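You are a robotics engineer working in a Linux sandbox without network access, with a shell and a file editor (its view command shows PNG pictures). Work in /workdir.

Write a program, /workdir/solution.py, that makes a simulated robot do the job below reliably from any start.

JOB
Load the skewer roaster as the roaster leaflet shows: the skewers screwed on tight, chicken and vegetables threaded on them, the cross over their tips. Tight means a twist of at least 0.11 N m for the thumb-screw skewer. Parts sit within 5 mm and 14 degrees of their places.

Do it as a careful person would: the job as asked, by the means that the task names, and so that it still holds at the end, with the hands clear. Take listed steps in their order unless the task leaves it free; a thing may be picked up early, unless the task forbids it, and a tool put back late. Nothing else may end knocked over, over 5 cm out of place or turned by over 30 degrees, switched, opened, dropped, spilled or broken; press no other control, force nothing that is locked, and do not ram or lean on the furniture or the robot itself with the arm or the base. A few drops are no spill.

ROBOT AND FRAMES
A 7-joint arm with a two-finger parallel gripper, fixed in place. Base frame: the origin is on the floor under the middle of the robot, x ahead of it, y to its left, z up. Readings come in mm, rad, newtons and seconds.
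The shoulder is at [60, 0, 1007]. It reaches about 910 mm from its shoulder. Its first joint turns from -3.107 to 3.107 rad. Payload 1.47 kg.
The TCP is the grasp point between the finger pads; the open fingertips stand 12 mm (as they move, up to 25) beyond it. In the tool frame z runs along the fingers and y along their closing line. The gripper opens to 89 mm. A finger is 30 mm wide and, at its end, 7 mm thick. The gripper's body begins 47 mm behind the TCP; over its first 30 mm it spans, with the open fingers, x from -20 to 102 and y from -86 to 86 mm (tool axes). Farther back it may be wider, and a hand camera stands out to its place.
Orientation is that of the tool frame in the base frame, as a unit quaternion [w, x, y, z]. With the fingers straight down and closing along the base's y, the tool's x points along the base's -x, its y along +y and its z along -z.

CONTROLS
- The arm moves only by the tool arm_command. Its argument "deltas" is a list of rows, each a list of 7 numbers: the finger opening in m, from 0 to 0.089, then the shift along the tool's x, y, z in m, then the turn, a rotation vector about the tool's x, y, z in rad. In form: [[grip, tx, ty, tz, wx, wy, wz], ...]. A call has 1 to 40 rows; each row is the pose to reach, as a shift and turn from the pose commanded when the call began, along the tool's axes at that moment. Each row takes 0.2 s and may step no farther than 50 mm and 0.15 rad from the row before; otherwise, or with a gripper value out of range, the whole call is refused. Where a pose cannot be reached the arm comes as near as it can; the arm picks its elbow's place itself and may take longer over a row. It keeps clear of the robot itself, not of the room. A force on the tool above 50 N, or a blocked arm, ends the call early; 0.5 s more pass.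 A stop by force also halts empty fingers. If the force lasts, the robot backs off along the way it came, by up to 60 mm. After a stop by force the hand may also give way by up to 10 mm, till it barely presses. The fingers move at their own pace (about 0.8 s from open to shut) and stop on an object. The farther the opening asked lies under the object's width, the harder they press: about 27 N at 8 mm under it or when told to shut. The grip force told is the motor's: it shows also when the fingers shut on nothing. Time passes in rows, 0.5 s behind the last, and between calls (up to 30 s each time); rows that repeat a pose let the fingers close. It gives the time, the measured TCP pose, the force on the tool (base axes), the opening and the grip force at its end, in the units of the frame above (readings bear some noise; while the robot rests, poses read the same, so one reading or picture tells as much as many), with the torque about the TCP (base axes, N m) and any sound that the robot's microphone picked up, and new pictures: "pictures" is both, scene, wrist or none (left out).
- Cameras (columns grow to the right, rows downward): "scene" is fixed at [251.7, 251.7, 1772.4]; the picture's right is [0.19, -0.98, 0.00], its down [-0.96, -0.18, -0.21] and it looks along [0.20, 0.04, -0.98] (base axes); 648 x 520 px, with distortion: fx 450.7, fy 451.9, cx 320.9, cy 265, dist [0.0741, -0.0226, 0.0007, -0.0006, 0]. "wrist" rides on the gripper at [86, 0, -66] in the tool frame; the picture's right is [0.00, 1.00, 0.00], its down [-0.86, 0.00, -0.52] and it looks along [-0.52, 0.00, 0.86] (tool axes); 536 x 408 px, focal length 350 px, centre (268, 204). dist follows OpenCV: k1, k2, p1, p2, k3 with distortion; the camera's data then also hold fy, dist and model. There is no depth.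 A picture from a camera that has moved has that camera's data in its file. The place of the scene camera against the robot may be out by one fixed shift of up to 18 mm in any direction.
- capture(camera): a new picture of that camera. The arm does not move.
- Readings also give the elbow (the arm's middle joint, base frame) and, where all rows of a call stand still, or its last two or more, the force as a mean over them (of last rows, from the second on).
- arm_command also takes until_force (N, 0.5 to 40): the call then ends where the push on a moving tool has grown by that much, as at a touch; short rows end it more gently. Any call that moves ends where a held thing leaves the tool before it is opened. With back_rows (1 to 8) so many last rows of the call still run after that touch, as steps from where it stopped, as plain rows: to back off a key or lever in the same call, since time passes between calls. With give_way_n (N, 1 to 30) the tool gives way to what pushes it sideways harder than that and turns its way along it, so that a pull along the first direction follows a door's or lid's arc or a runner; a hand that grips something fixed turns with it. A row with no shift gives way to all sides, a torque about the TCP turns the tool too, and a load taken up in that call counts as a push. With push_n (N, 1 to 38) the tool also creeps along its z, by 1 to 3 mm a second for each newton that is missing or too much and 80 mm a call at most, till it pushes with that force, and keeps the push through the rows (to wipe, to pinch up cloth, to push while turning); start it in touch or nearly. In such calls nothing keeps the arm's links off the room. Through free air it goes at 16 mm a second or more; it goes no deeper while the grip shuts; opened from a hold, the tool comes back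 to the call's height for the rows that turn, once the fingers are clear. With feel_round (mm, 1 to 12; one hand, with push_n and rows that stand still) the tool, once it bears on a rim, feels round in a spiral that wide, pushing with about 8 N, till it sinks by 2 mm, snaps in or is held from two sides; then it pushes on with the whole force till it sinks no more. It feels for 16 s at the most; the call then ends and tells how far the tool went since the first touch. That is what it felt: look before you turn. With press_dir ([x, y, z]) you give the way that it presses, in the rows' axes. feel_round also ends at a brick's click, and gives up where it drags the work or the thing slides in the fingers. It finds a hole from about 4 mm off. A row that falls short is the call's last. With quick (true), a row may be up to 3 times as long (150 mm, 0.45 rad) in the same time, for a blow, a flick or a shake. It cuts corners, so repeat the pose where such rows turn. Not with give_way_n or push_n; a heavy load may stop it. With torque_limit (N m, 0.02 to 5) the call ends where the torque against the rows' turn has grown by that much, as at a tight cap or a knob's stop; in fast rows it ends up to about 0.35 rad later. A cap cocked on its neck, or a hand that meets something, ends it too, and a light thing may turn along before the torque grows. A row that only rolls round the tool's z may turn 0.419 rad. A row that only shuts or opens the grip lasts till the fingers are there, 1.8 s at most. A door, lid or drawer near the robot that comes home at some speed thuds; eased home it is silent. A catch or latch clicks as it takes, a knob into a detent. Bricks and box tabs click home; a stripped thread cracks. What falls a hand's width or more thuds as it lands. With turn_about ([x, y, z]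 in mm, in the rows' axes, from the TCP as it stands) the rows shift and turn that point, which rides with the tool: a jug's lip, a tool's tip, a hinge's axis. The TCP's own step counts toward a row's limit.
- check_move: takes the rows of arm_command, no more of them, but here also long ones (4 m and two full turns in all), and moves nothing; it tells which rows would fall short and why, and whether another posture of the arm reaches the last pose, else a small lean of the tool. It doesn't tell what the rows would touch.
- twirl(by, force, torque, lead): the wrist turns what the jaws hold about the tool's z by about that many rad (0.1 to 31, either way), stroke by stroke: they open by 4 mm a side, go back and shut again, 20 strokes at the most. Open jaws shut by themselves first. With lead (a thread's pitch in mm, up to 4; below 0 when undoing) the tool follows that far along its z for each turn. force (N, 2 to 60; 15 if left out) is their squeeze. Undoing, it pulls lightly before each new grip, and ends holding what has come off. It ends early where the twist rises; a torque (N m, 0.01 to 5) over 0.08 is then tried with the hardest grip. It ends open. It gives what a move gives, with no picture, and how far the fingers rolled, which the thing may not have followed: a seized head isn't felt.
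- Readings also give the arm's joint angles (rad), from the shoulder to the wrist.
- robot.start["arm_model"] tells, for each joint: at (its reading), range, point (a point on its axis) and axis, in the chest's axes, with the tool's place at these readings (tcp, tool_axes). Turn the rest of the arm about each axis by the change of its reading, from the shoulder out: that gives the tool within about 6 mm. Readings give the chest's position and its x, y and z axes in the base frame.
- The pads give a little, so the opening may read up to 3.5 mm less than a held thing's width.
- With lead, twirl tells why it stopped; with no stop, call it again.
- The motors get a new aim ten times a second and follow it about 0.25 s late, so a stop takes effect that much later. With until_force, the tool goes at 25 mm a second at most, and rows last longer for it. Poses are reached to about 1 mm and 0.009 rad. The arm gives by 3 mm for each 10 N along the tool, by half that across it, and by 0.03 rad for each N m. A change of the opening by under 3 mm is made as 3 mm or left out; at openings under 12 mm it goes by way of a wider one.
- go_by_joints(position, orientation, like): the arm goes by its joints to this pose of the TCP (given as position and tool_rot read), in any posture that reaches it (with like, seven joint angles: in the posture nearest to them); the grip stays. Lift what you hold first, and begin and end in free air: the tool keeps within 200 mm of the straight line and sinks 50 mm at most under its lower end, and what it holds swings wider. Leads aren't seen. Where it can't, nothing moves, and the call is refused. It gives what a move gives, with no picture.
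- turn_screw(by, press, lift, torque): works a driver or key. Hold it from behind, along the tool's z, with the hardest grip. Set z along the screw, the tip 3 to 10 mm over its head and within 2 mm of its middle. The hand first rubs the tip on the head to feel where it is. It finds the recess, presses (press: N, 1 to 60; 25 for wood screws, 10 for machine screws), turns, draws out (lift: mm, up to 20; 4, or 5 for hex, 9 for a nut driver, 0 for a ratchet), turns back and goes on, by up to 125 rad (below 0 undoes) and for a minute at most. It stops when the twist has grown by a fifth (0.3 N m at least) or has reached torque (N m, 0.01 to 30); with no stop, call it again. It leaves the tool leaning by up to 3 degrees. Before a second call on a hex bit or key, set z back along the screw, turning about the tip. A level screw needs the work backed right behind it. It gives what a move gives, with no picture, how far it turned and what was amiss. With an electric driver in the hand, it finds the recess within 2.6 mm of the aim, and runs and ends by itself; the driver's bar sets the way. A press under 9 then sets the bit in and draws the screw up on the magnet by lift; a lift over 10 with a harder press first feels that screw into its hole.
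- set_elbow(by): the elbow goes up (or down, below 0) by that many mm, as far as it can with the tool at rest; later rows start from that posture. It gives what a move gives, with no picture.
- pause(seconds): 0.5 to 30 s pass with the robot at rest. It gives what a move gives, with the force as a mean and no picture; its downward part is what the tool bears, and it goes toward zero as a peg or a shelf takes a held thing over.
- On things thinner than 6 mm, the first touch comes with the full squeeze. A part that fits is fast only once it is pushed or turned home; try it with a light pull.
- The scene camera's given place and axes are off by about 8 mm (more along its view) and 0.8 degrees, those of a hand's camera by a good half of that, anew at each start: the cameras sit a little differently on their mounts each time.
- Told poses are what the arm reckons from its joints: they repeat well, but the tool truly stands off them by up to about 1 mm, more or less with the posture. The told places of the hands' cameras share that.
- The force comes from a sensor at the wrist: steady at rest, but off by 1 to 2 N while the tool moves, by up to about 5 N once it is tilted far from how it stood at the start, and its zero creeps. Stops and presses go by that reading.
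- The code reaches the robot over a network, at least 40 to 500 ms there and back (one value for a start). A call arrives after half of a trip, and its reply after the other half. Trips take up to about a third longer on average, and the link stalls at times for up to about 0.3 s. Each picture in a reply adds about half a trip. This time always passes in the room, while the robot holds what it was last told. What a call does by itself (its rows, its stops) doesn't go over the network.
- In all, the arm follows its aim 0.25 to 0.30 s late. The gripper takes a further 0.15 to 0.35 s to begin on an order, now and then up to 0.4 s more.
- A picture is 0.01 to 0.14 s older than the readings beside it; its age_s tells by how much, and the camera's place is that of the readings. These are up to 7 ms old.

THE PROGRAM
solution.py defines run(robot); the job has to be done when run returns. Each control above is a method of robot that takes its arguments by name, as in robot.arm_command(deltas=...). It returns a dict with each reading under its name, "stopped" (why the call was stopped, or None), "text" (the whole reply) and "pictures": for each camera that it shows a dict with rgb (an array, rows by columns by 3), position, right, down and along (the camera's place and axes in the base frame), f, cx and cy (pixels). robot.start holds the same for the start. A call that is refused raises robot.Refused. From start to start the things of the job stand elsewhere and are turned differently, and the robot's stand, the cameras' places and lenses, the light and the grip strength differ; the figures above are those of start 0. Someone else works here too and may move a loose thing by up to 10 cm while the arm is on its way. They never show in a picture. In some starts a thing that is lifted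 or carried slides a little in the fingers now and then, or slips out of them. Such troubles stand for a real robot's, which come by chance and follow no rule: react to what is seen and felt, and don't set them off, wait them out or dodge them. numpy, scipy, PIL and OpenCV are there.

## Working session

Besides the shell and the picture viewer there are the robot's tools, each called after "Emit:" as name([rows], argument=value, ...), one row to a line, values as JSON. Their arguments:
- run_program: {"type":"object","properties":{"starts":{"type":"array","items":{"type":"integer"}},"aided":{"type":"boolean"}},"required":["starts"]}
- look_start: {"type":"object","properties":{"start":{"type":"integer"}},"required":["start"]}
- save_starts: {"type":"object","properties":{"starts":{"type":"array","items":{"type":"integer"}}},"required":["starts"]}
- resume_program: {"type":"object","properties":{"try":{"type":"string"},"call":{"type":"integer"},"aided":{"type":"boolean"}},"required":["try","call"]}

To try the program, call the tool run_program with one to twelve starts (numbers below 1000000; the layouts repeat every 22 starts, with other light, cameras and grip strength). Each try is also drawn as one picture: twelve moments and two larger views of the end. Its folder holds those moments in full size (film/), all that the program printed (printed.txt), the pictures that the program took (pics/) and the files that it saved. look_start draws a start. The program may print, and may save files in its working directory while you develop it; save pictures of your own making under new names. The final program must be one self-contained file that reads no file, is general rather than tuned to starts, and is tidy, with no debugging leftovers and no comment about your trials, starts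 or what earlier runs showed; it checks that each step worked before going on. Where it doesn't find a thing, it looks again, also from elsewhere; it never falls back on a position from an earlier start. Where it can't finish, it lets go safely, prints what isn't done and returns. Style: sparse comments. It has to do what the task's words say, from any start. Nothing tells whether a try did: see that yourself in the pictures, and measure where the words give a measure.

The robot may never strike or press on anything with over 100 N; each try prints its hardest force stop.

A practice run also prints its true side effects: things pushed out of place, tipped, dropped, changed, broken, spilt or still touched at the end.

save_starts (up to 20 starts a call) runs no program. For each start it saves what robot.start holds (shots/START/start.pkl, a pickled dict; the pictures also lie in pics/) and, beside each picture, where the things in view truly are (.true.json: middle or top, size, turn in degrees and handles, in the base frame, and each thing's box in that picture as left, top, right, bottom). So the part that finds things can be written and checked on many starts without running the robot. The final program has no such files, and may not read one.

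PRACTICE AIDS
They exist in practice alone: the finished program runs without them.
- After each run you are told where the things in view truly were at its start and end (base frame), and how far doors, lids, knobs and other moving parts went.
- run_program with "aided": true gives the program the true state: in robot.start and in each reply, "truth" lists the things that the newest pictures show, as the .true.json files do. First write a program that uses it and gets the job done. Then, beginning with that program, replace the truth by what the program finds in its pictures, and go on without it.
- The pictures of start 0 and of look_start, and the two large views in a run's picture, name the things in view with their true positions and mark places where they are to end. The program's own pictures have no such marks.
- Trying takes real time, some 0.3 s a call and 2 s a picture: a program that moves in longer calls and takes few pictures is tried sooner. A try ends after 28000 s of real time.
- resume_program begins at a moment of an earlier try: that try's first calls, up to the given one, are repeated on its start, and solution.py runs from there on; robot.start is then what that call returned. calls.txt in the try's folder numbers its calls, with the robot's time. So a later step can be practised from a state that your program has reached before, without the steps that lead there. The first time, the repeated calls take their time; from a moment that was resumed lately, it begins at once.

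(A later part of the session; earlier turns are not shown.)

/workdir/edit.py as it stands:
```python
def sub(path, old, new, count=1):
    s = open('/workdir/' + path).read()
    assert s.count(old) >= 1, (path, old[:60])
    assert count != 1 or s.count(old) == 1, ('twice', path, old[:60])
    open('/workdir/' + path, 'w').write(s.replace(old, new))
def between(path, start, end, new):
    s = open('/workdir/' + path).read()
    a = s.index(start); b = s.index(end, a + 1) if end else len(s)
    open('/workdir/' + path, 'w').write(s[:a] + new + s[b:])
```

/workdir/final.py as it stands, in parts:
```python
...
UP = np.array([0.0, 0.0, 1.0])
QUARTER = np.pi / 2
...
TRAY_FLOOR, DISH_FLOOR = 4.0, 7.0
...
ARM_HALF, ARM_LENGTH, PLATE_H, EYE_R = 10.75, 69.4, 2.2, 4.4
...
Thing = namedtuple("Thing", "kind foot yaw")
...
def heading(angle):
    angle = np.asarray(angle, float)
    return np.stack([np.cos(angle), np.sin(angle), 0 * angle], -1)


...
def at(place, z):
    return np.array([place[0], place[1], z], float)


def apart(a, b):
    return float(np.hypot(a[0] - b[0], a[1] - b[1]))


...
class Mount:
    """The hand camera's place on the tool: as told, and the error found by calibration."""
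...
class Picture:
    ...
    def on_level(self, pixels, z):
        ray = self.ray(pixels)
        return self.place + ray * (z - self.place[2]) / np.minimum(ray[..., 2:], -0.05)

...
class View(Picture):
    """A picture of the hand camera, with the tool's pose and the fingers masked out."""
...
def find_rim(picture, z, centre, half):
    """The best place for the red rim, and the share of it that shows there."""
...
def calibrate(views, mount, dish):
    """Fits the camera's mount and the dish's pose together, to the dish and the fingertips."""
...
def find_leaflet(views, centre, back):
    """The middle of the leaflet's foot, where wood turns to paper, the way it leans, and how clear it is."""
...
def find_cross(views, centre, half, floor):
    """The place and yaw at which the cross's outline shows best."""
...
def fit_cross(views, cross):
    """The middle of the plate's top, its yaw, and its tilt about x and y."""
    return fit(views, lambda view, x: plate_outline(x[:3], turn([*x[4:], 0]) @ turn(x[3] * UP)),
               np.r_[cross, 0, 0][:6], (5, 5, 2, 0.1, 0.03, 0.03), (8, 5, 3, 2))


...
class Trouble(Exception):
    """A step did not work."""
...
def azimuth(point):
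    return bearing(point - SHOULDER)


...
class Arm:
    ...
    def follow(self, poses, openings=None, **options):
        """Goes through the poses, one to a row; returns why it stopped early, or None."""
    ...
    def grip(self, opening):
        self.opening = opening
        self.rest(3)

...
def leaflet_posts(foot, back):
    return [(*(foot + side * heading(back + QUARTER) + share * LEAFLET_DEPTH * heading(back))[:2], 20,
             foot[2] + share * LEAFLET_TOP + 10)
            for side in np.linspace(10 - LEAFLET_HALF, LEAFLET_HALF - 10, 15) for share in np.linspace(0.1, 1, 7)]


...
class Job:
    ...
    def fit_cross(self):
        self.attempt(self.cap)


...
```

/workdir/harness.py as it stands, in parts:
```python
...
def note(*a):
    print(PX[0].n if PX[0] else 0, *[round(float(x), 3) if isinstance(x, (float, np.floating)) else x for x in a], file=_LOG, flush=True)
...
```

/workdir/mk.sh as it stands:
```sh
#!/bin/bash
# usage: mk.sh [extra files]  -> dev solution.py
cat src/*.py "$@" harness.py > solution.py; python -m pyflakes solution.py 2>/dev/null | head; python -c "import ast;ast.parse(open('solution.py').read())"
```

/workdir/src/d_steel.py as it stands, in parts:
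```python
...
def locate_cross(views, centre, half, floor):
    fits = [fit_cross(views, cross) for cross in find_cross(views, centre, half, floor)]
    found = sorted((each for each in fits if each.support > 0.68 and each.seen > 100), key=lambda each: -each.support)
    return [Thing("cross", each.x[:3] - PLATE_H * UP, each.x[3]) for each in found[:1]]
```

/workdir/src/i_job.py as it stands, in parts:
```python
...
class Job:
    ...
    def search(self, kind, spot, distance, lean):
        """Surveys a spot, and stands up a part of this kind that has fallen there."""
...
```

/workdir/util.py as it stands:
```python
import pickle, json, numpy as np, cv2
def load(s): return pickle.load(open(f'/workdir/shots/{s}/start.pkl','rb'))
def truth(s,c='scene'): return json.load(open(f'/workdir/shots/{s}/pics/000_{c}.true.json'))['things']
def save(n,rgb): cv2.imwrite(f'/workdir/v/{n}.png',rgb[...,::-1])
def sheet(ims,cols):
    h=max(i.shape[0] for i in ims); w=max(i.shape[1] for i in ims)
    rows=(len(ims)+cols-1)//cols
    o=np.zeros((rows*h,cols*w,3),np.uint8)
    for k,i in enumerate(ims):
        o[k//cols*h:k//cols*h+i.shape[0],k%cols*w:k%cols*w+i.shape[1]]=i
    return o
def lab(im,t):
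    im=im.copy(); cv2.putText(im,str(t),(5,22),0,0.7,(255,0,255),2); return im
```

View /workdir/v/t44.png

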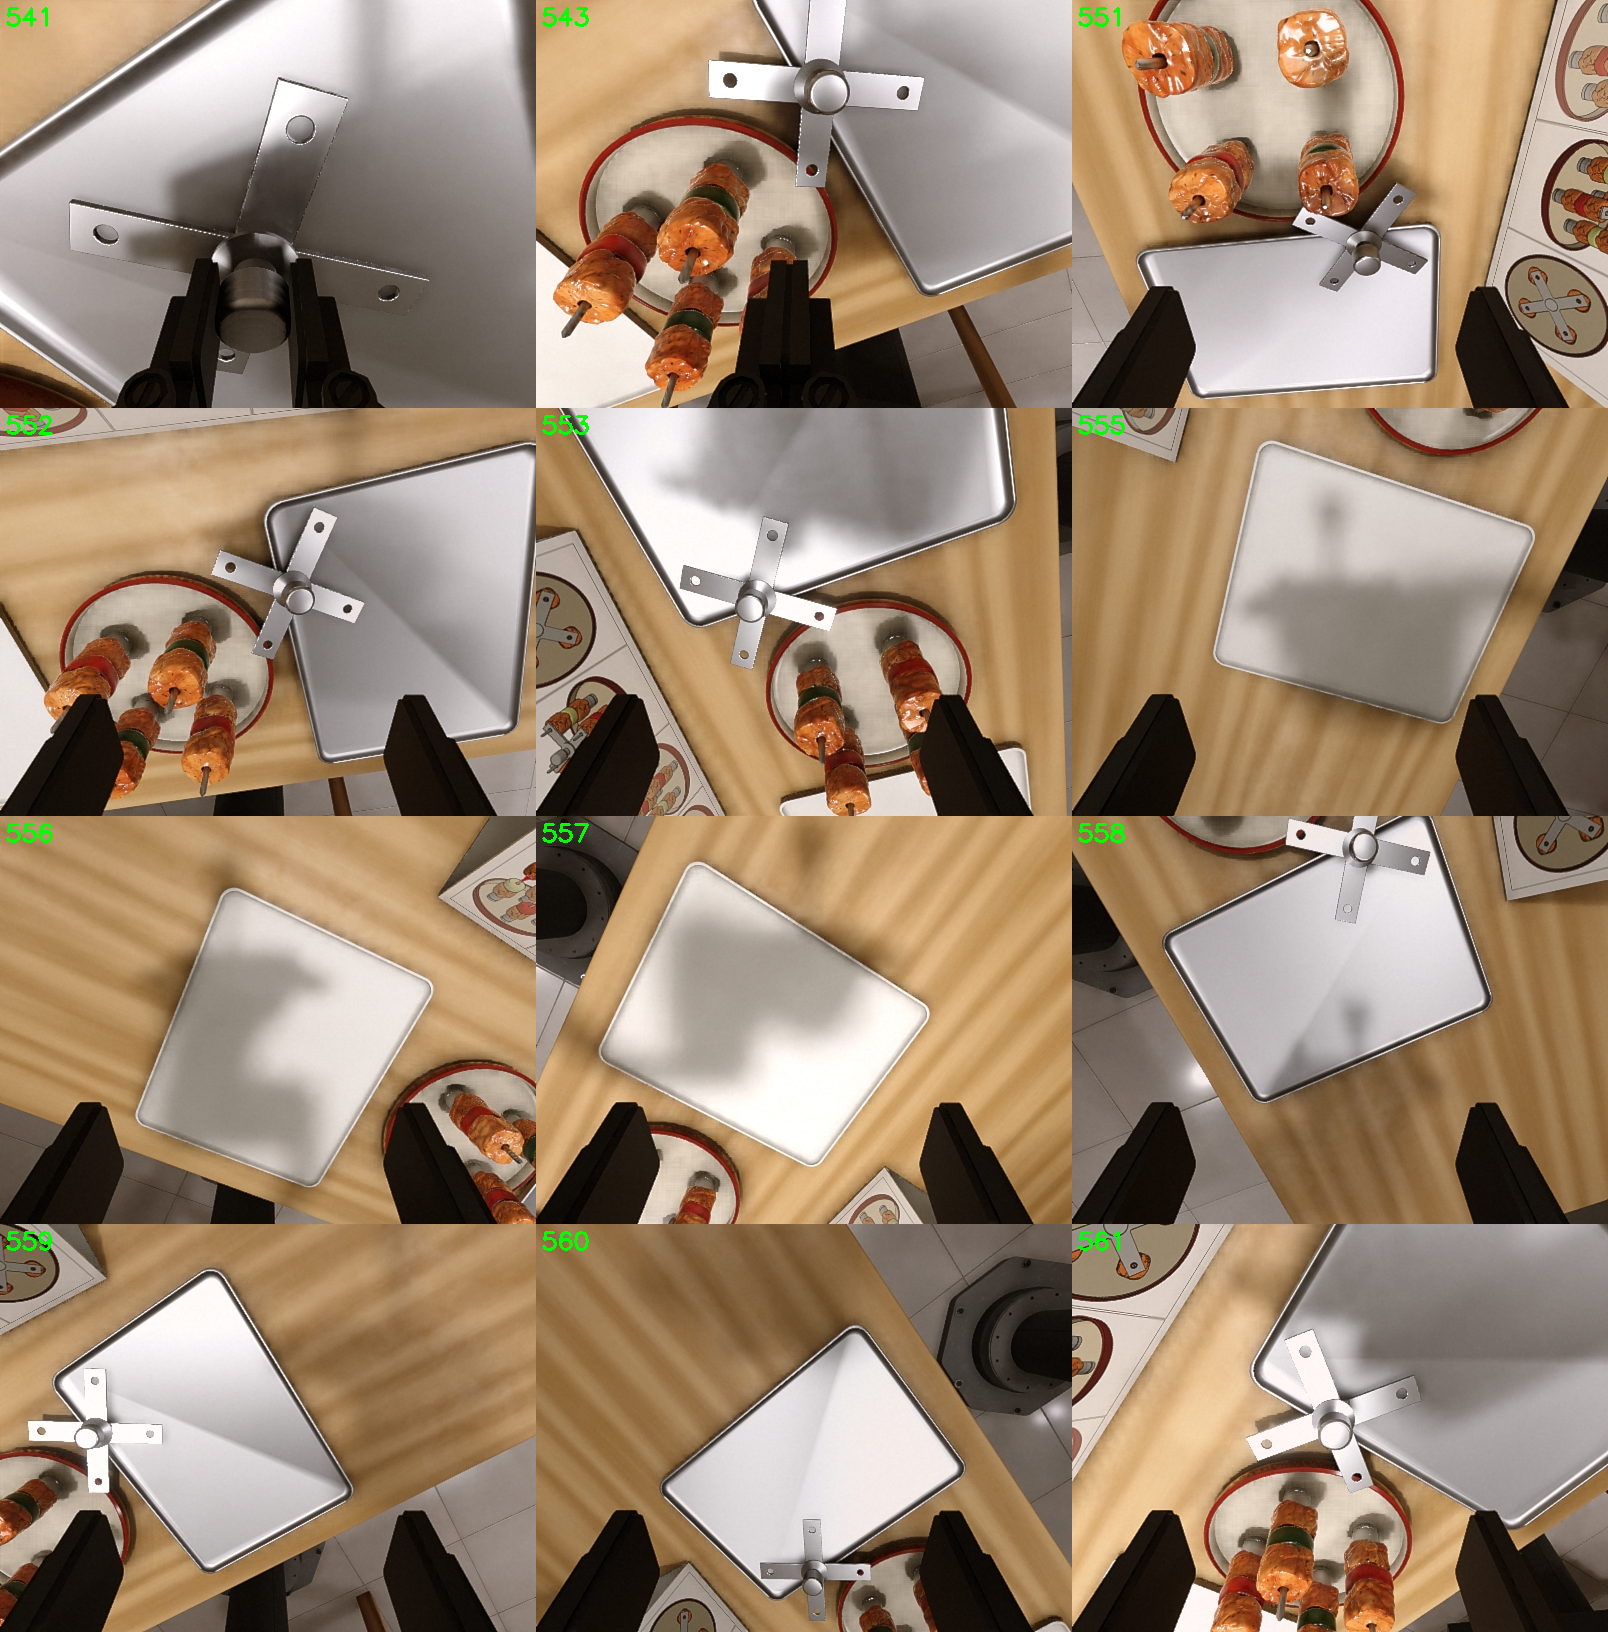

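Emit:
save_starts(starts=[129])

```text
shots/129: start.pkl, pics/000_scene.true.json, pics/000_wrist.true.json
```

```bash
cd /workdir; ls runs/040_start129/pics | grep png | head -n 24 | tr '\n' ' '; cat edit.py; cat exp_inj.py; cat harness.py; nproc
```

```text
000_scene.png 000_wrist.png 003_wrist.png 005_wrist.png 006_wrist.png 007_wrist.png 009_wrist.png 010_wrist.png 011_wrist.png 013_wrist.png 014_wrist.png 016_wrist.png 018_wrist.png 019_wrist.png 020_wrist.png 022_wrist.png 023_wrist.png 025_wrist.png 027_wrist.png 028_wrist.png 032_wrist.png 037_wrist.png 038_wrist.png 066_wrist.png def sub(path, old, new, count=1):
    s = open('/workdir/' + path).read()
    assert s.count(old) >= 1, (path, old[:60])
    assert count != 1 or s.count(old) == 1, ('twice', path, old[:60])
    open('/workdir/' + path, 'w').write(s.replace(old, new))
def between(path, start, end, new):
    s = open('/workdir/' + path).read()
    a = s.index(start); b = s.index(end, a + 1) if end else len(s)
    open('/workdir/' + path, 'w').write(s[:a] + new + s[b:])


import os, re
def run(robot):
    job = Job(robot); arm = job.arm
    m = re.search(r'start(\d+)', os.getcwd()); start = int(m.group(1)) if m else -1
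    note('START', start, os.getcwd())
    rng = np.random.default_rng(start + 1)
    mode = {73: 'onstud', 74: 'onstud', 75: 'slide', 76: 'dish', 77: 'dish'}.get(start, 'drop')
    hover, take, count = job.hover, job.take, [0]
    def hover2(pose_for):
        count[0] += 1; kind = job.held.thing.kind
        if mode == 'slide':
            job.held = job.held._replace(foot=job.held.foot + rng.uniform(5, 15) * UP @ job.held.grasp.axes); note('FAKE slide')
        if mode == 'dish' and count[0] in (1, 3, 7, 12):
            job.dish = job.dish + ([7, -5, 0, 0.0] if count[0] in (3, 12) else [0, 0, 0, 0.11]); note('FAKE dish')
        if mode == 'drop' and kind == 'skewer' and count[0] in (1, 4) or mode == 'drop' and count[0] in (8, 13):
            def go(poses, **o):
                del arm.go
                k = int(rng.integers(4, max(5, min(13, len(poses) - 2))))
                poses = poses[:k + 2]
                arm.follow(poses, [arm.opening] * (k - 3) + [50.0] * (len(poses) - k + 3)); arm.grip(50.0); note('FAKE drop', kind)
                job.held = job.held._replace(); raise Trouble('fake drop')
            arm.go = go
        r = hover(pose_for)
        if mode == 'onstud' and count[0] in (1, 4):
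            if count[0] == 4: arm.move(arm.pose.shifted(-14 * UP), 5)
            arm.grip(14.0); note('FAKE on stud'); raise Trouble('fake drop')
        return r
    job.hover = hover2
    steps = [job.find_everything, job.fit_skewers, job.thread_chicken, job.thread_vegetables, job.thread_chicken, job.fit_cross]
    try:
        for step in steps[:2 if mode == 'onstud' else 6]: step()
        print('done')
    except Trouble as e: print('stopped', e)


# ======== dev harness
import pickle, traceback, time as _time
np.set_printoptions(suppress=True, linewidth=200, precision=2)
_LOG = open('log.txt', 'w')
class Proxy:
    def __init__(self, robot):
        self.robot = robot; self.start = robot.start; self.Refused = robot.Refused; self.n = 0
        self.out = open('log.pkl', 'wb'); self.keep('start', {}, robot.start)
    def keep(self, name, kw, r):
        d = {k: v for k, v in r.items() if k != 'pictures'}
        d['pictures'] = {c: {k: v for k, v in p.items() if k != 'rgb'} for c, p in (r.get('pictures') or {}).items()}
        d['n'] = self.n; d['call'] = name; d['kw'] = {k: (v[-1], len(v)) if k == 'deltas' else v for k, v in kw.items()}; d['tag'] = TAG[0]
        pickle.dump(d, self.out); self.out.flush(); self.last = r
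        if r.get('truth'): self.truth = r['truth']
        if r.get('stopped'): note('STOP', r['stopped'][:70])
        for l in r.get('text', '').split('\n'):
            if 'sound' in l or 'heard' in l or 'thud' in l: note('SOUND', l)
    def __getattr__(self, name):
        def f(**kw):
            r = getattr(self.robot, name)(**kw); self.n += 1; self.keep(name, kw, r); return r
        return f
TAG = ['']; PX = [None]
def note(*a):
    print(PX[0].n if PX[0] else 0, *[round(float(x), 3) if isinstance(x, (float, np.floating)) else x for x in a], file=_LOG, flush=True)
_run = run
def run(robot):
    PX[0] = Proxy(robot); t = _time.process_time()
    try: _run(PX[0])
    except Exception: note(traceback.format_exc()); print(traceback.format_exc()[-600:])
    note('END calls', PX[0].n, 'sim', PX[0].last['time'], 'cpu', _time.process_time() - t)
def truth_error(thing):
    T = [t for t in getattr(PX[0], 'truth', []) if thing.kind in t['name']]
    if not T: return ''
    t = min(T, key=lambda t: apart(t['centre'], thing.foot))
    return 'ERR %s %.0f' % (thing.foot - at(t['centre'], t['foot_top_z'][0]), np.degrees(wrap(thing.yaw - np.radians(t['yaw']), QUARTER)))
def truth_in_hand(view, kind, foot):
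    T = [t for t in (PX[0].last.get('truth') or []) if kind in t['name']]
    if not T: return ''
    t = min(T, key=lambda t: np.linalg.norm(t['centre'] - foot))
    return 'TRUE %s tilt %s' % ((np.array(t['centre']) - t['size'][2] / 2 * UP - foot) @ view.tool, t.get('tilt'))

def checkpoint(job, name, arguments):
    TAG[0] = name; note('==', name, *arguments)
    state = {k: v for k, v in vars(job).items() if k not in ('robot', 'arm') and not callable(v)}
    state['things'] = [tuple(t) for t in job.things]; state['bumps'] = [tuple(b) for b in job.bumps]
    state['stock'] = [tuple(t) for t in job.stock]
    state['dropped'] = job.dropped and tuple(job.dropped); state['held'] = None
    with open('states.pkl', 'ab') as f: pickle.dump((PX[0].n, name, arguments, state, vars(job.arm.mount), job.arm.opening), f)
def restore(robot, run_name, call):
    f = open('/workdir/runs/%s/states.pkl' % run_name, 'rb')
    while True:
        n, name, arguments, state, mount, opening = pickle.load(f)
        if n == call: break
    if 'wrist' not in (robot.start.get('pictures') or {}):
        robot.start = robot.arm_command(deltas=[[opening / 1000, 0, 0, 0, 0, 0, 0]], pictures='both')
    job = Job(robot); vars(job).update(state); vars(job.arm.mount).update(mount); job.arm.opening = opening
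    job.things = [Thing(*t) for t in job.things]; job.bumps = [Pose(*b) for b in job.bumps]
    job.stock = [Thing(*t) for t in job.stock]
    job.dropped = job.dropped and Thing(*job.dropped)
    return job
2
```

```bash
cd /workdir; cat > off.py <<'EOF'
from dev import *
import json, os
def loader(run, start):
    s = pickle.load(open(f'/workdir/shots/{start}/start.pkl', 'rb')); m = Mount(s)
    def view(n, width=88.7):
        p = json.load(open(f'/workdir/runs/{run}/pics/{n:03d}_wrist.json'))
        p = {k: np.array(v) if isinstance(v, list) else v for k, v in p.items()}
        p['rgb'] = cv2.imread(f'/workdir/runs/{run}/pics/{n:03d}_wrist.png')[..., ::-1].copy()
        v = View({'pictures': {'wrist': p}, 'gripper_width': width}, m); v.n = n; return v
    ns = sorted(int(f[:-10]) for f in os.listdir(f'/workdir/runs/{run}/pics') if f.endswith('_wrist.png'))
    B = [view(n) for n in ns[1:5]]
    c = find_rim(B[0], 740, B[0].on_level(B[0].middle, 740), 130)[0]
    return view, ns, calibrate(B, m, at(c, 740))
EOF
cat > t51.py <<'EOF'
from off import *
view, ns, r = loader('040_start129', 129); print(r)
for group in ((551,552,553),(558,559,560),(561,562),(578,579),(596,597)):
    V=[view(n) for n in group]
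    for floor in (744,750,756,762,768):
        t=time.time()
        cs=find_cross(V,np.array([590,300,744.]),130,floor)
        fits=[fit_cross(V,c) for c in cs]
        print(group,floor,[(f.x,round(f.support,2),f.seen) for f in fits],round(time.time()-t,1))
EOF
python t51.py
```

```text
Fit(x=array([471.68, 373.89, 738.72,   0.  ]), support=np.float64(0.977726574500768), seen=np.int64(1302))
(551, 552, 553) 744 [(array([609.58, 323.12, 748.23,   0.25,   0.06,   0.04]), np.float64(0.47), np.int64(420)), (array([496.78, 416.5 , 747.15,   0.77,  -0.  ,  -0.03]), np.float64(0.42), np.int64(415))] 2.6
(551, 552, 553) 750 [(array([609.55, 325.97, 754.49,   0.19,   0.08,   0.13]), np.float64(0.94), np.int64(432)), (array([524.68, 375.46, 753.74,   0.81,   0.03,   0.02]), np.float64(0.47), np.int64(426))] 2.3
(551, 552, 553) 756 [(array([609.55, 325.98, 754.53,   0.19,   0.08,   0.13]), np.float64(0.94), np.int64(432)), (array([593.81, 329.35, 757.5 ,   0.44,   0.  ,   0.02]), np.float64(0.38), np.int64(410))] 2.3
(551, 552, 553) 762 [(array([609.54, 327.55, 760.24,   0.23,   0.08,   0.04]), np.float64(0.51), np.int64(425)), (array([521.52, 366.39, 763.8 ,   0.45,   0.01,   0.02]), np.float64(0.42), np.int64(424))] 2.5
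(551, 552, 553) 768 [(array([606.52, 332.  , 766.71,   0.32,   0.07,  -0.08]), np.float64(0.42), np.int64(415)), (array([472.95, 326.17, 770.29,   0.83,   0.02,   0.03]), np.float64(0.45), np.int64(432))] 2.5
(558, 559, 560) 744 [(array([609.25, 325.8 , 755.2 ,   0.19,   0.08,   0.13]), np.float64(0.93), np.int64(395)), (array([556.64, 306.98, 744.73,   0.4 ,  -0.03,  -0.02]), np.float64(0.34), np.int64(390))] 2.6
(558, 559, 560) 750 [(array([609.28, 325.72, 755.43,   0.19,   0.09,   0.13]), np.float64(0.94), np.int64(395)), (array([613.52, 312.26, 750.29,   0.47,  -0.05,   0.  ]), np.float64(0.36), np.int64(381))] 2.5
(558, 559, 560) 756 [(array([609.33, 325.66, 755.66,   0.19,   0.08,   0.13]), np.float64(0.94), np.int64(395)), (array([568.13, 304.33, 761.  ,   0.47,  -0.03,  -0.04]), np.float64(0.34), np.int64(389))] 2.4
(558, 559, 560) 762 [(array([609.4 , 325.59, 755.89,   0.19,   0.08,   0.13]), np.float64(0.94), np.int64(395)), (array([572.11, 303.01, 762.12,   0.74,   0.05,   0.03]), np.float64(0.39), np.int64(386))] 2.5
(558, 559, 560) 768 [(array([609.44, 325.53, 756.06,   0.19,   0.08,   0.13]), np.float64(0.94), np.int64(395)), (array([621.14, 316.82, 767.74,   0.4 ,  -0.02,  -0.02]), np.float64(0.31), np.int64(368))] 2.5
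(561, 562) 744 [(array([608.95, 323.93, 750.58,   0.23,  -0.  ,   0.04]), np.float64(0.53), np.int64(275)), (array([460.55, 348.23, 747.56,   0.55,   0.01,   0.02]), np.float64(0.42), np.int64(283))] 1.8
(561, 562) 750 [(array([609.48, 326.08, 754.14,   0.2 ,   0.08,   0.12]), np.float64(0.85), np.int64(287)), (array([463.01, 349.05, 752.32,   0.52,  -0.01,   0.02]), np.float64(0.51), np.int64(283))] 1.6
(561, 562) 756 [(array([609.56, 326.21, 754.55,   0.19,   0.09,   0.13]), np.float64(0.98), np.int64(287)), (array([459.8 , 386.33, 757.31,   1.16,  -0.  ,  -0.02]), np.float64(0.53), np.int64(258))] 1.7
(561, 562) 762 [(array([472.71, 356.64, 764.64,   0.53,  -0.03,   0.02]), np.float64(0.45), np.int64(281)), (array([615.14, 331.83, 763.95,   0.28,   0.06,  -0.06]), np.float64(0.35), np.int64(266))] 1.7
(561, 562) 768 [(array([511.32, 316.35, 770.83,   0.75,   0.04,   0.04]), np.float64(0.44), np.int64(287)), (array([485.84, 349.99, 770.24,   0.41,   0.04,   0.03]), np.float64(0.43), np.int64(288))] 1.7
(578, 579) 744 [(array([610.12, 321.93, 745.68,   0.26,   0.03,  -0.  ]), np.float64(0.68), np.int64(288)), (array([489.03, 336.95, 747.59,   0.84,   0.01,   0.03]), np.float64(0.45), np.int64(283))] 1.7
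(578, 579) 750 [(array([610.24, 322.34, 746.68,   0.26,   0.03,  -0.01]), np.float64(0.67), np.int64(288)), (array([492.63, 341.83, 753.87,   0.73,   0.05,   0.07]), np.float64(0.45), np.int64(282))] 1.7
(578, 579) 756 [(array([609.45, 325.73, 754.09,   0.19,   0.08,   0.13]), np.float64(0.98), np.int64(287)), (array([497.43, 344.19, 760.86,   0.75,   0.02,   0.02]), np.float64(0.43), np.int64(282))] 1.6
(578, 579) 762 [(array([613.65, 326.8 , 754.24,   0.27,   0.1 ,   0.01]), np.float64(0.63), np.int64(282)), (array([462.21, 385.18, 760.  ,   1.22,  -0.03,  -0.04]), np.float64(0.45), np.int64(230))] 1.7
(578, 579) 768 [(array([615.2 , 335.73, 772.44,   0.24,   0.07,   0.03]), np.float64(0.53), np.int64(284)), (array([475.47, 392.1 , 772.54,   1.12,   0.01,  -0.07]), np.float64(0.48), np.int64(229))] 1.7
(596, 597) 744 [(array([608.66, 323.98, 750.26,   0.23,  -0.  ,   0.04]), np.float64(0.5), np.int64(288)), (array([502.3 , 321.24, 746.46,   1.06,   0.03,   0.02]), np.float64(0.43), np.int64(288))] 1.6
(596, 597) 750 [(array([609.62, 323.62, 748.78,   0.24,   0.03,   0.03]), np.float64(0.51), np.int64(288)), (array([597.27, 338.19, 752.89,   0.41,   0.  ,  -0.04]), np.float64(0.38), np.int64(288))] 1.6
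(596, 597) 756 [(array([609.37, 326.15, 754.02,   0.19,   0.09,   0.13]), np.float64(0.91), np.int64(288)), (array([473.29, 350.18, 757.63,   0.58,  -0.01,   0.  ]), np.float64(0.48), np.int64(285))] 1.6
(596, 597) 762 [(array([480.61, 352.9 , 766.81,   0.53,  -0.03,   0.02]), np.float64(0.45), np.int64(284)), (array([615.6 , 331.99, 763.61,   0.29,   0.07,  -0.06]), np.float64(0.37), np.int64(288))] 1.6
(596, 597) 768 [(array([616.63, 334.31, 771.15,   0.33,  -0.11,  -0.04]), np.float64(0.3), np.int64(288)), (array([487.38, 352.97, 768.62,   1.28,  -0.05,   0.03]), np.float64(0.44), np.int64(284))] 1.8
```

```bash
cd /workdir; cat > mkstate.py <<'EOF'
import sys
from off import *
run, start = sys.argv[1], int(sys.argv[2])
view, ns, r = loader(run, start); print(r, ns[:16])
V = [view(n) for n in ns[5:13]]; dish = r.x
foot, back, score = find_leaflet(V, dish[:3], azimuth(dish[:3])); print(foot, back, score)
right = dish[:3] + 290 * heading(azimuth(dish[:3]) - QUARTER)
R = [v for v in V if apart(v.on_level(v.middle, dish[2]), right) < 30]; print([v.n for v in R])
cross = locate_cross(R, right, 280, dish[2] + TRAY_FLOOR); print(cross)
pickle.dump(dict(mount=vars(V[0].mount), dish=dish, back=back, leaflet=leaflet_posts(foot, back), stock=[tuple(t) for t in cross]), open(f'/workdir/s{start}.pkl', 'wb'))
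EOF
python mkstate.py 040_start129 129
python - <<'EOF'
from edit import *
between('src/d_steel.py', 'def locate_cross(', None, '''def locate_cross(views, centre, half, floor, rises=(0,)):
    fits = []
    for rise in rises:
        fits += [fit_cross(views, cross) for cross in find_cross(views, centre, half, floor + rise)]
        if max(each.support for each in fits) > 0.85:
            break
    found = sorted((each for each in fits if each.support > 0.68 and each.seen > 100), key=lambda each: -each.support)
    return [Thing("cross", each.x[:3] - PLATE_H * UP, each.x[3]) for each in found[:1]]


''')
EOF
tail -n 22 src/d_steel.py; diff src/d_steel.py bak/src_040/d_steel.py; grep -n "locate_cross" -B3 -A6 src/i_job.py; grep -n "# dev" src/i_job.py | head -50
```

```text
Fit(x=array([471.68, 373.89, 738.72,   0.  ]), support=np.float64(0.977726574500768), seen=np.int64(1302)) [0, 3, 5, 6, 7, 9, 10, 11, 13, 14, 16, 18, 19, 20, 22, 23]
[637.33 501.46 738.72] 0.6849673632356424 0.784595251083374
[18, 19]
[Thing(kind='cross', foot=array([676.37, 253.24, 742.94]), yaw=np.float64(0.029750405081144685))]
        top = at(knob, floor + PLATE_H)
        score = sum(np.sqrt(clearness(view, top + points, along)).mean(1) for view in views)
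        options.append((score.max(), np.r_[top, yaws[score.argmax()]]))
    return [cross for _, cross in sorted(options, key=lambda option: -option[0])[:2]]


def fit_cross(views, cross):
    """The middle of the plate's top, its yaw, and its tilt about x and y."""
    return fit(views, lambda view, x: plate_outline(x[:3], turn([*x[4:], 0]) @ turn(x[3] * UP)),
               np.r_[cross, 0, 0][:6], (5, 5, 2, 0.1, 0.03, 0.03), (8, 5, 3, 2))


def locate_cross(views, centre, half, floor, rises=(0,)):
    fits = []
    for rise in rises:
        fits += [fit_cross(views, cross) for cross in find_cross(views, centre, half, floor + rise)]
        if max(each.support for each in fits) > 0.85:
            break
    found = sorted((each for each in fits if each.support > 0.68 and each.seen > 100), key=lambda each: -each.support)
    return [Thing("cross", each.x[:3] - PLATE_H * UP, each.x[3]) for each in found[:1]]


110,115c110,111
< def locate_cross(views, centre, half, floor, rises=(0,)):
<     fits = []
<     for rise in rises:
<         fits += [fit_cross(views, cross) for cross in find_cross(views, centre, half, floor + rise)]
<         if max(each.support for each in fits) > 0.85:
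<             break
---
> def locate_cross(views, centre, half, floor):
>     fits = [fit_cross(views, cross) for cross in find_cross(views, centre, half, floor)]
212-        if kind in (None, "skewer") and not all(self.stacks):
213-            seen += locate_skewers(views, centre, half, self.counter)
214-        if kind in (None, "cross"):
215:            seen += locate_cross(views, centre, half, max(centre[2], self.counter + TRAY_FLOOR))
216-        seen = [thing for thing in seen if all(apart(thing.foot, place) > 15 for place in studs(self.dish))]
217-        self.things = seen + [old for old in self.things if all(
218-            apart(old.foot, new.foot) > 20 and not old.kind == new.kind == "cross" for new in seen)]
219-        return seen
220-
221-    def forget(self, thing):
156:            note('dish', dish, self.arm.mount.true_place - self.arm.mount.place)  # dev
177:        note('track', dish.x - self.dish, dish.support, dish.seen)  # dev
204:        note('dish again', dish.x - self.dish, dish.support, best - dish.x)  # dev
229:        note('survey', spot, [t.kind[:2] for t in self.things])  # dev
247:        note('leaflet', foot, back, score)  # dev
322:        note('take', thing.foot, 'twist', twist(grasp), 'lean', grasp.lean, 'room', clearance(grasp, hand_points(APPROACH[kind]), self.obstacles(but=thing)), truth_error(thing))  # dev
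334:        note('grip', arm.width, arm.squeeze, arm.position - grasp.position)  # dev
371:        note('in hand', int(sliding), view.local(now.foot) - local, np.array([f[0] for f in fits]), 'grip', self.arm.width, self.arm.squeeze, truth_in_hand(view, thing.kind, now.foot))  # dev
374:            note('swung', swing, swung - foot)  # dev
482:            note('lying', score, part)  # dev
488:            note('lying close', score, near)  # dev
525:        note('lying grasp', len(options), max(options, key=lambda option: option[0], default=None))  # dev
550:        note('lying grip', arm.width, arm.squeeze, arm.position - grasp.position)  # dev
615:        note('stud', touched, arm.position - over_stud(0).position, self.held.foot)  # dev
620:        before = arm.force()  # dev
623:        note('pull', risen, before, arm.force())  # dev
686:        log = []  # dev
693:                log.append(round(torque, 3))  # dev
700:        note('tighten', twist(arm.pose), turned, np.array(log), 'zero', zero, 'creep', creep)  # dev
736:                note('down', arm.position - pose_at(seat).position, 'lowest', lowest - seat, 'twist', twist(arm.pose))  # dev
738:            note('blocked', ahead, arm.position - pose_at(0).position)  # dev
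749:                note('strain', strain, arm.force() - unloaded)  # dev
803:        note('cross', cross.x[:4] - goal, cross.x[4:], cross.support, tips)  # dev
835:                checkpoint(self, step.__name__, arguments)  # dev
840:                note('TROUBLE', trouble)  # dev
```

```bash
cd /workdir; python - <<'EOF'
from edit import *
sub('src/i_job.py', '''            seen += locate_cross(views, centre, half, max(centre[2], self.counter + TRAY_FLOOR))
''', '''            rises = (0, 6, -6, 12, 18, 24) if kind else (0,)
            seen += locate_cross(views, centre, half, max(centre[2], self.counter + TRAY_FLOOR), rises)
''')
EOF
cat > exp_cross.py <<'EOF'


import pickle, os, re
def loaded_job(robot, start):
    s = pickle.load(open('/workdir/s%d.pkl' % start, 'rb'))
    robot.start = robot.arm_command(deltas=[[robot.start['gripper_width'] / 1000, 0, 0, 0, 0, 0, 0]], pictures='wrist')
    job = Job(robot); vars(job.arm.mount).update(s['mount']); job.dish, job.back, job.leaflet = s['dish'], s['back'], s['leaflet']
    job.stock = [Thing(*t) for t in s['stock']]; job.things = list(job.stock)
    job.stacks = [['skewer', 'chicken', 'pepper', 'chicken'] for _ in range(4)]
    return job
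def run(robot):
    start = int(re.search(r'start(\d+)', os.getcwd()).group(1))
    job = loaded_job(robot, start); arm = job.arm
    hover, plan, register = job.hover, list(PLAN), job.register
    def register2(views, centre, half, kind=None):
        seen = register(views, centre, half, kind)
        note('REG', kind, centre, half, [t for t in seen if t.kind == 'cross'], [{k: t.get(k) for k in ('centre', 'tilt', 'yaw', 'foot_top_z')} for t in PX[0].truth if 'cross' in t['name']])
        return seen
    job.register = register2
    def hover2(pose_for):
        if plan:
            share = plan.pop(0)
            def go(poses, **o):
                del arm.go
                k = min(max(int(share * len(poses)), 4), len(poses))
                note('FAKE drop', share, k, len(poses), poses[k - 1].position - job.dish[:3])
                poses = (poses + poses[-1:] * 3)[:k + 3]
                arm.follow(poses, [arm.opening] * (k - 2) + [50.0] * (len(poses) - k + 2)); arm.grip(50.0)
                raise Trouble('fake drop')
            arm.go = go
        return hover(pose_for)
    job.hover = hover2
    global TRIES
    TRIES = 6 + 2 * len(plan)
    try:
        job.fit_cross(); print('done')
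    except Trouble as e: print('stopped', e, 'left', plan)
PLAN = [0.3, 0.4, 0.5, 0.55, 0.6, 0.65, 0.7, 0.8, 0.9]
EOF
./mk.sh exp_cross.py
```

```text
(no output)
```

Emit:
resume_program(try="040_start129", call=482, aided=true)

```text
start 129: the program ran to its end; ended at 2543 s after 431 calls; force stops 0; side effects: none; picture: runs/042_start129/film.png
truly, at the start (base frame, mm): spiced chicken chunk middle [202.0, 585.0, 758.0], turned 152.0 degrees; spiced chicken chunk middle [363.0, 631.0, 758.0], turned -5.0 degrees; red pepper chunk middle [416.0, 578.0, 752.0], turned -45.0 degrees; spiced chicken chunk middle [272.0, 641.0, 758.0], turned 40.0 degrees; spiced chicken chunk middle [313.0, 582.0, 758.0], turned 20.0 degrees; courgette round middle [317.0, 479.0, 752.0], turned -25.0 degrees; spiced chicken chunk middle [226.0, 727.0, 754.0], turned -64.0 degrees; spiced chicken chunk middle [248.0, 523.0, 758.0], turned -9.0 degrees; courgette round middle [261.0, 422.0, 752.0], turned 94.0 degrees; spiced chicken chunk middle [88.0, 577.0, 754.0], turned -29.0 degrees; spiced chicken chunk middle [208.0, 468.0, 758.0], turned -167.0 degrees; red pepper chunk middle [366.0, 529.0, 752.0], turned 15.0 degrees; top cross middle [677.0, 252.0, 761.0], turned -44.0 degrees; thumb-screw skewer middle [521.0, 161.0, 800.0], turned -44.0 degrees; thumb-screw skewer middle [594.0, 92.0, 800.0], turned -44.0 degrees; thumb-screw skewer middle [568.0, 210.0, 800.0], turned -44.0 degrees
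truly, at the end (base frame, mm): spiced chicken chunk middle [527.0, 374.0, 827.0], turned 136.0 degrees; spiced chicken chunk middle [414.0, 373.0, 783.0], turned -41.0 degrees; red pepper chunk middle [470.0, 317.0, 805.0], turned -43.0 degrees; spiced chicken chunk middle [471.0, 430.0, 827.0], turned 48.0 degrees; spiced chicken chunk middle [471.0, 430.0, 783.0], turned -45.0 degrees; courgette round middle [527.0, 373.0, 805.0], turned -81.0 degrees; spiced chicken chunk middle [471.0, 317.0, 827.0], turned -131.0 degrees; spiced chicken chunk middle [527.0, 373.0, 783.0], turned -42.0 degrees; courgette round middle [414.0, 374.0, 805.0], turned 30.0 degrees; spiced chicken chunk middle [414.0, 374.0, 827.0], turned -44.0 degrees; spiced chicken chunk middle [471.0, 317.0, 783.0], turned 138.0 degrees; red pepper chunk middle [471.0, 430.0, 805.0], turned 43.0 degrees; top cross middle [580.0, 308.0, 772.0], turned -33.0 degrees; thumb-screw skewer middle [414.0, 373.0, 807.0], turned 130.0 degrees; thumb-screw skewer middle [471.0, 317.0, 807.0], turned 127.0 degrees; thumb-screw skewer middle [471.0, 430.0, 807.0], turned 116.0 degrees
Trying again, since fake drop.
Trying again, since fake drop.
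Trying again, since fake drop.
Trying again, since fake drop.
Trying again, since fake drop.
Trying again, since fake drop.
Trying again, since fake drop.
Trying again, since the cross is not where it was.
Trying again, since the cross is not where it was.
Trying again, since the cross is not where it was.
Trying again, since the cross is not where it was.
stopped no cross was found within reach left [0.8, 0.9]
```

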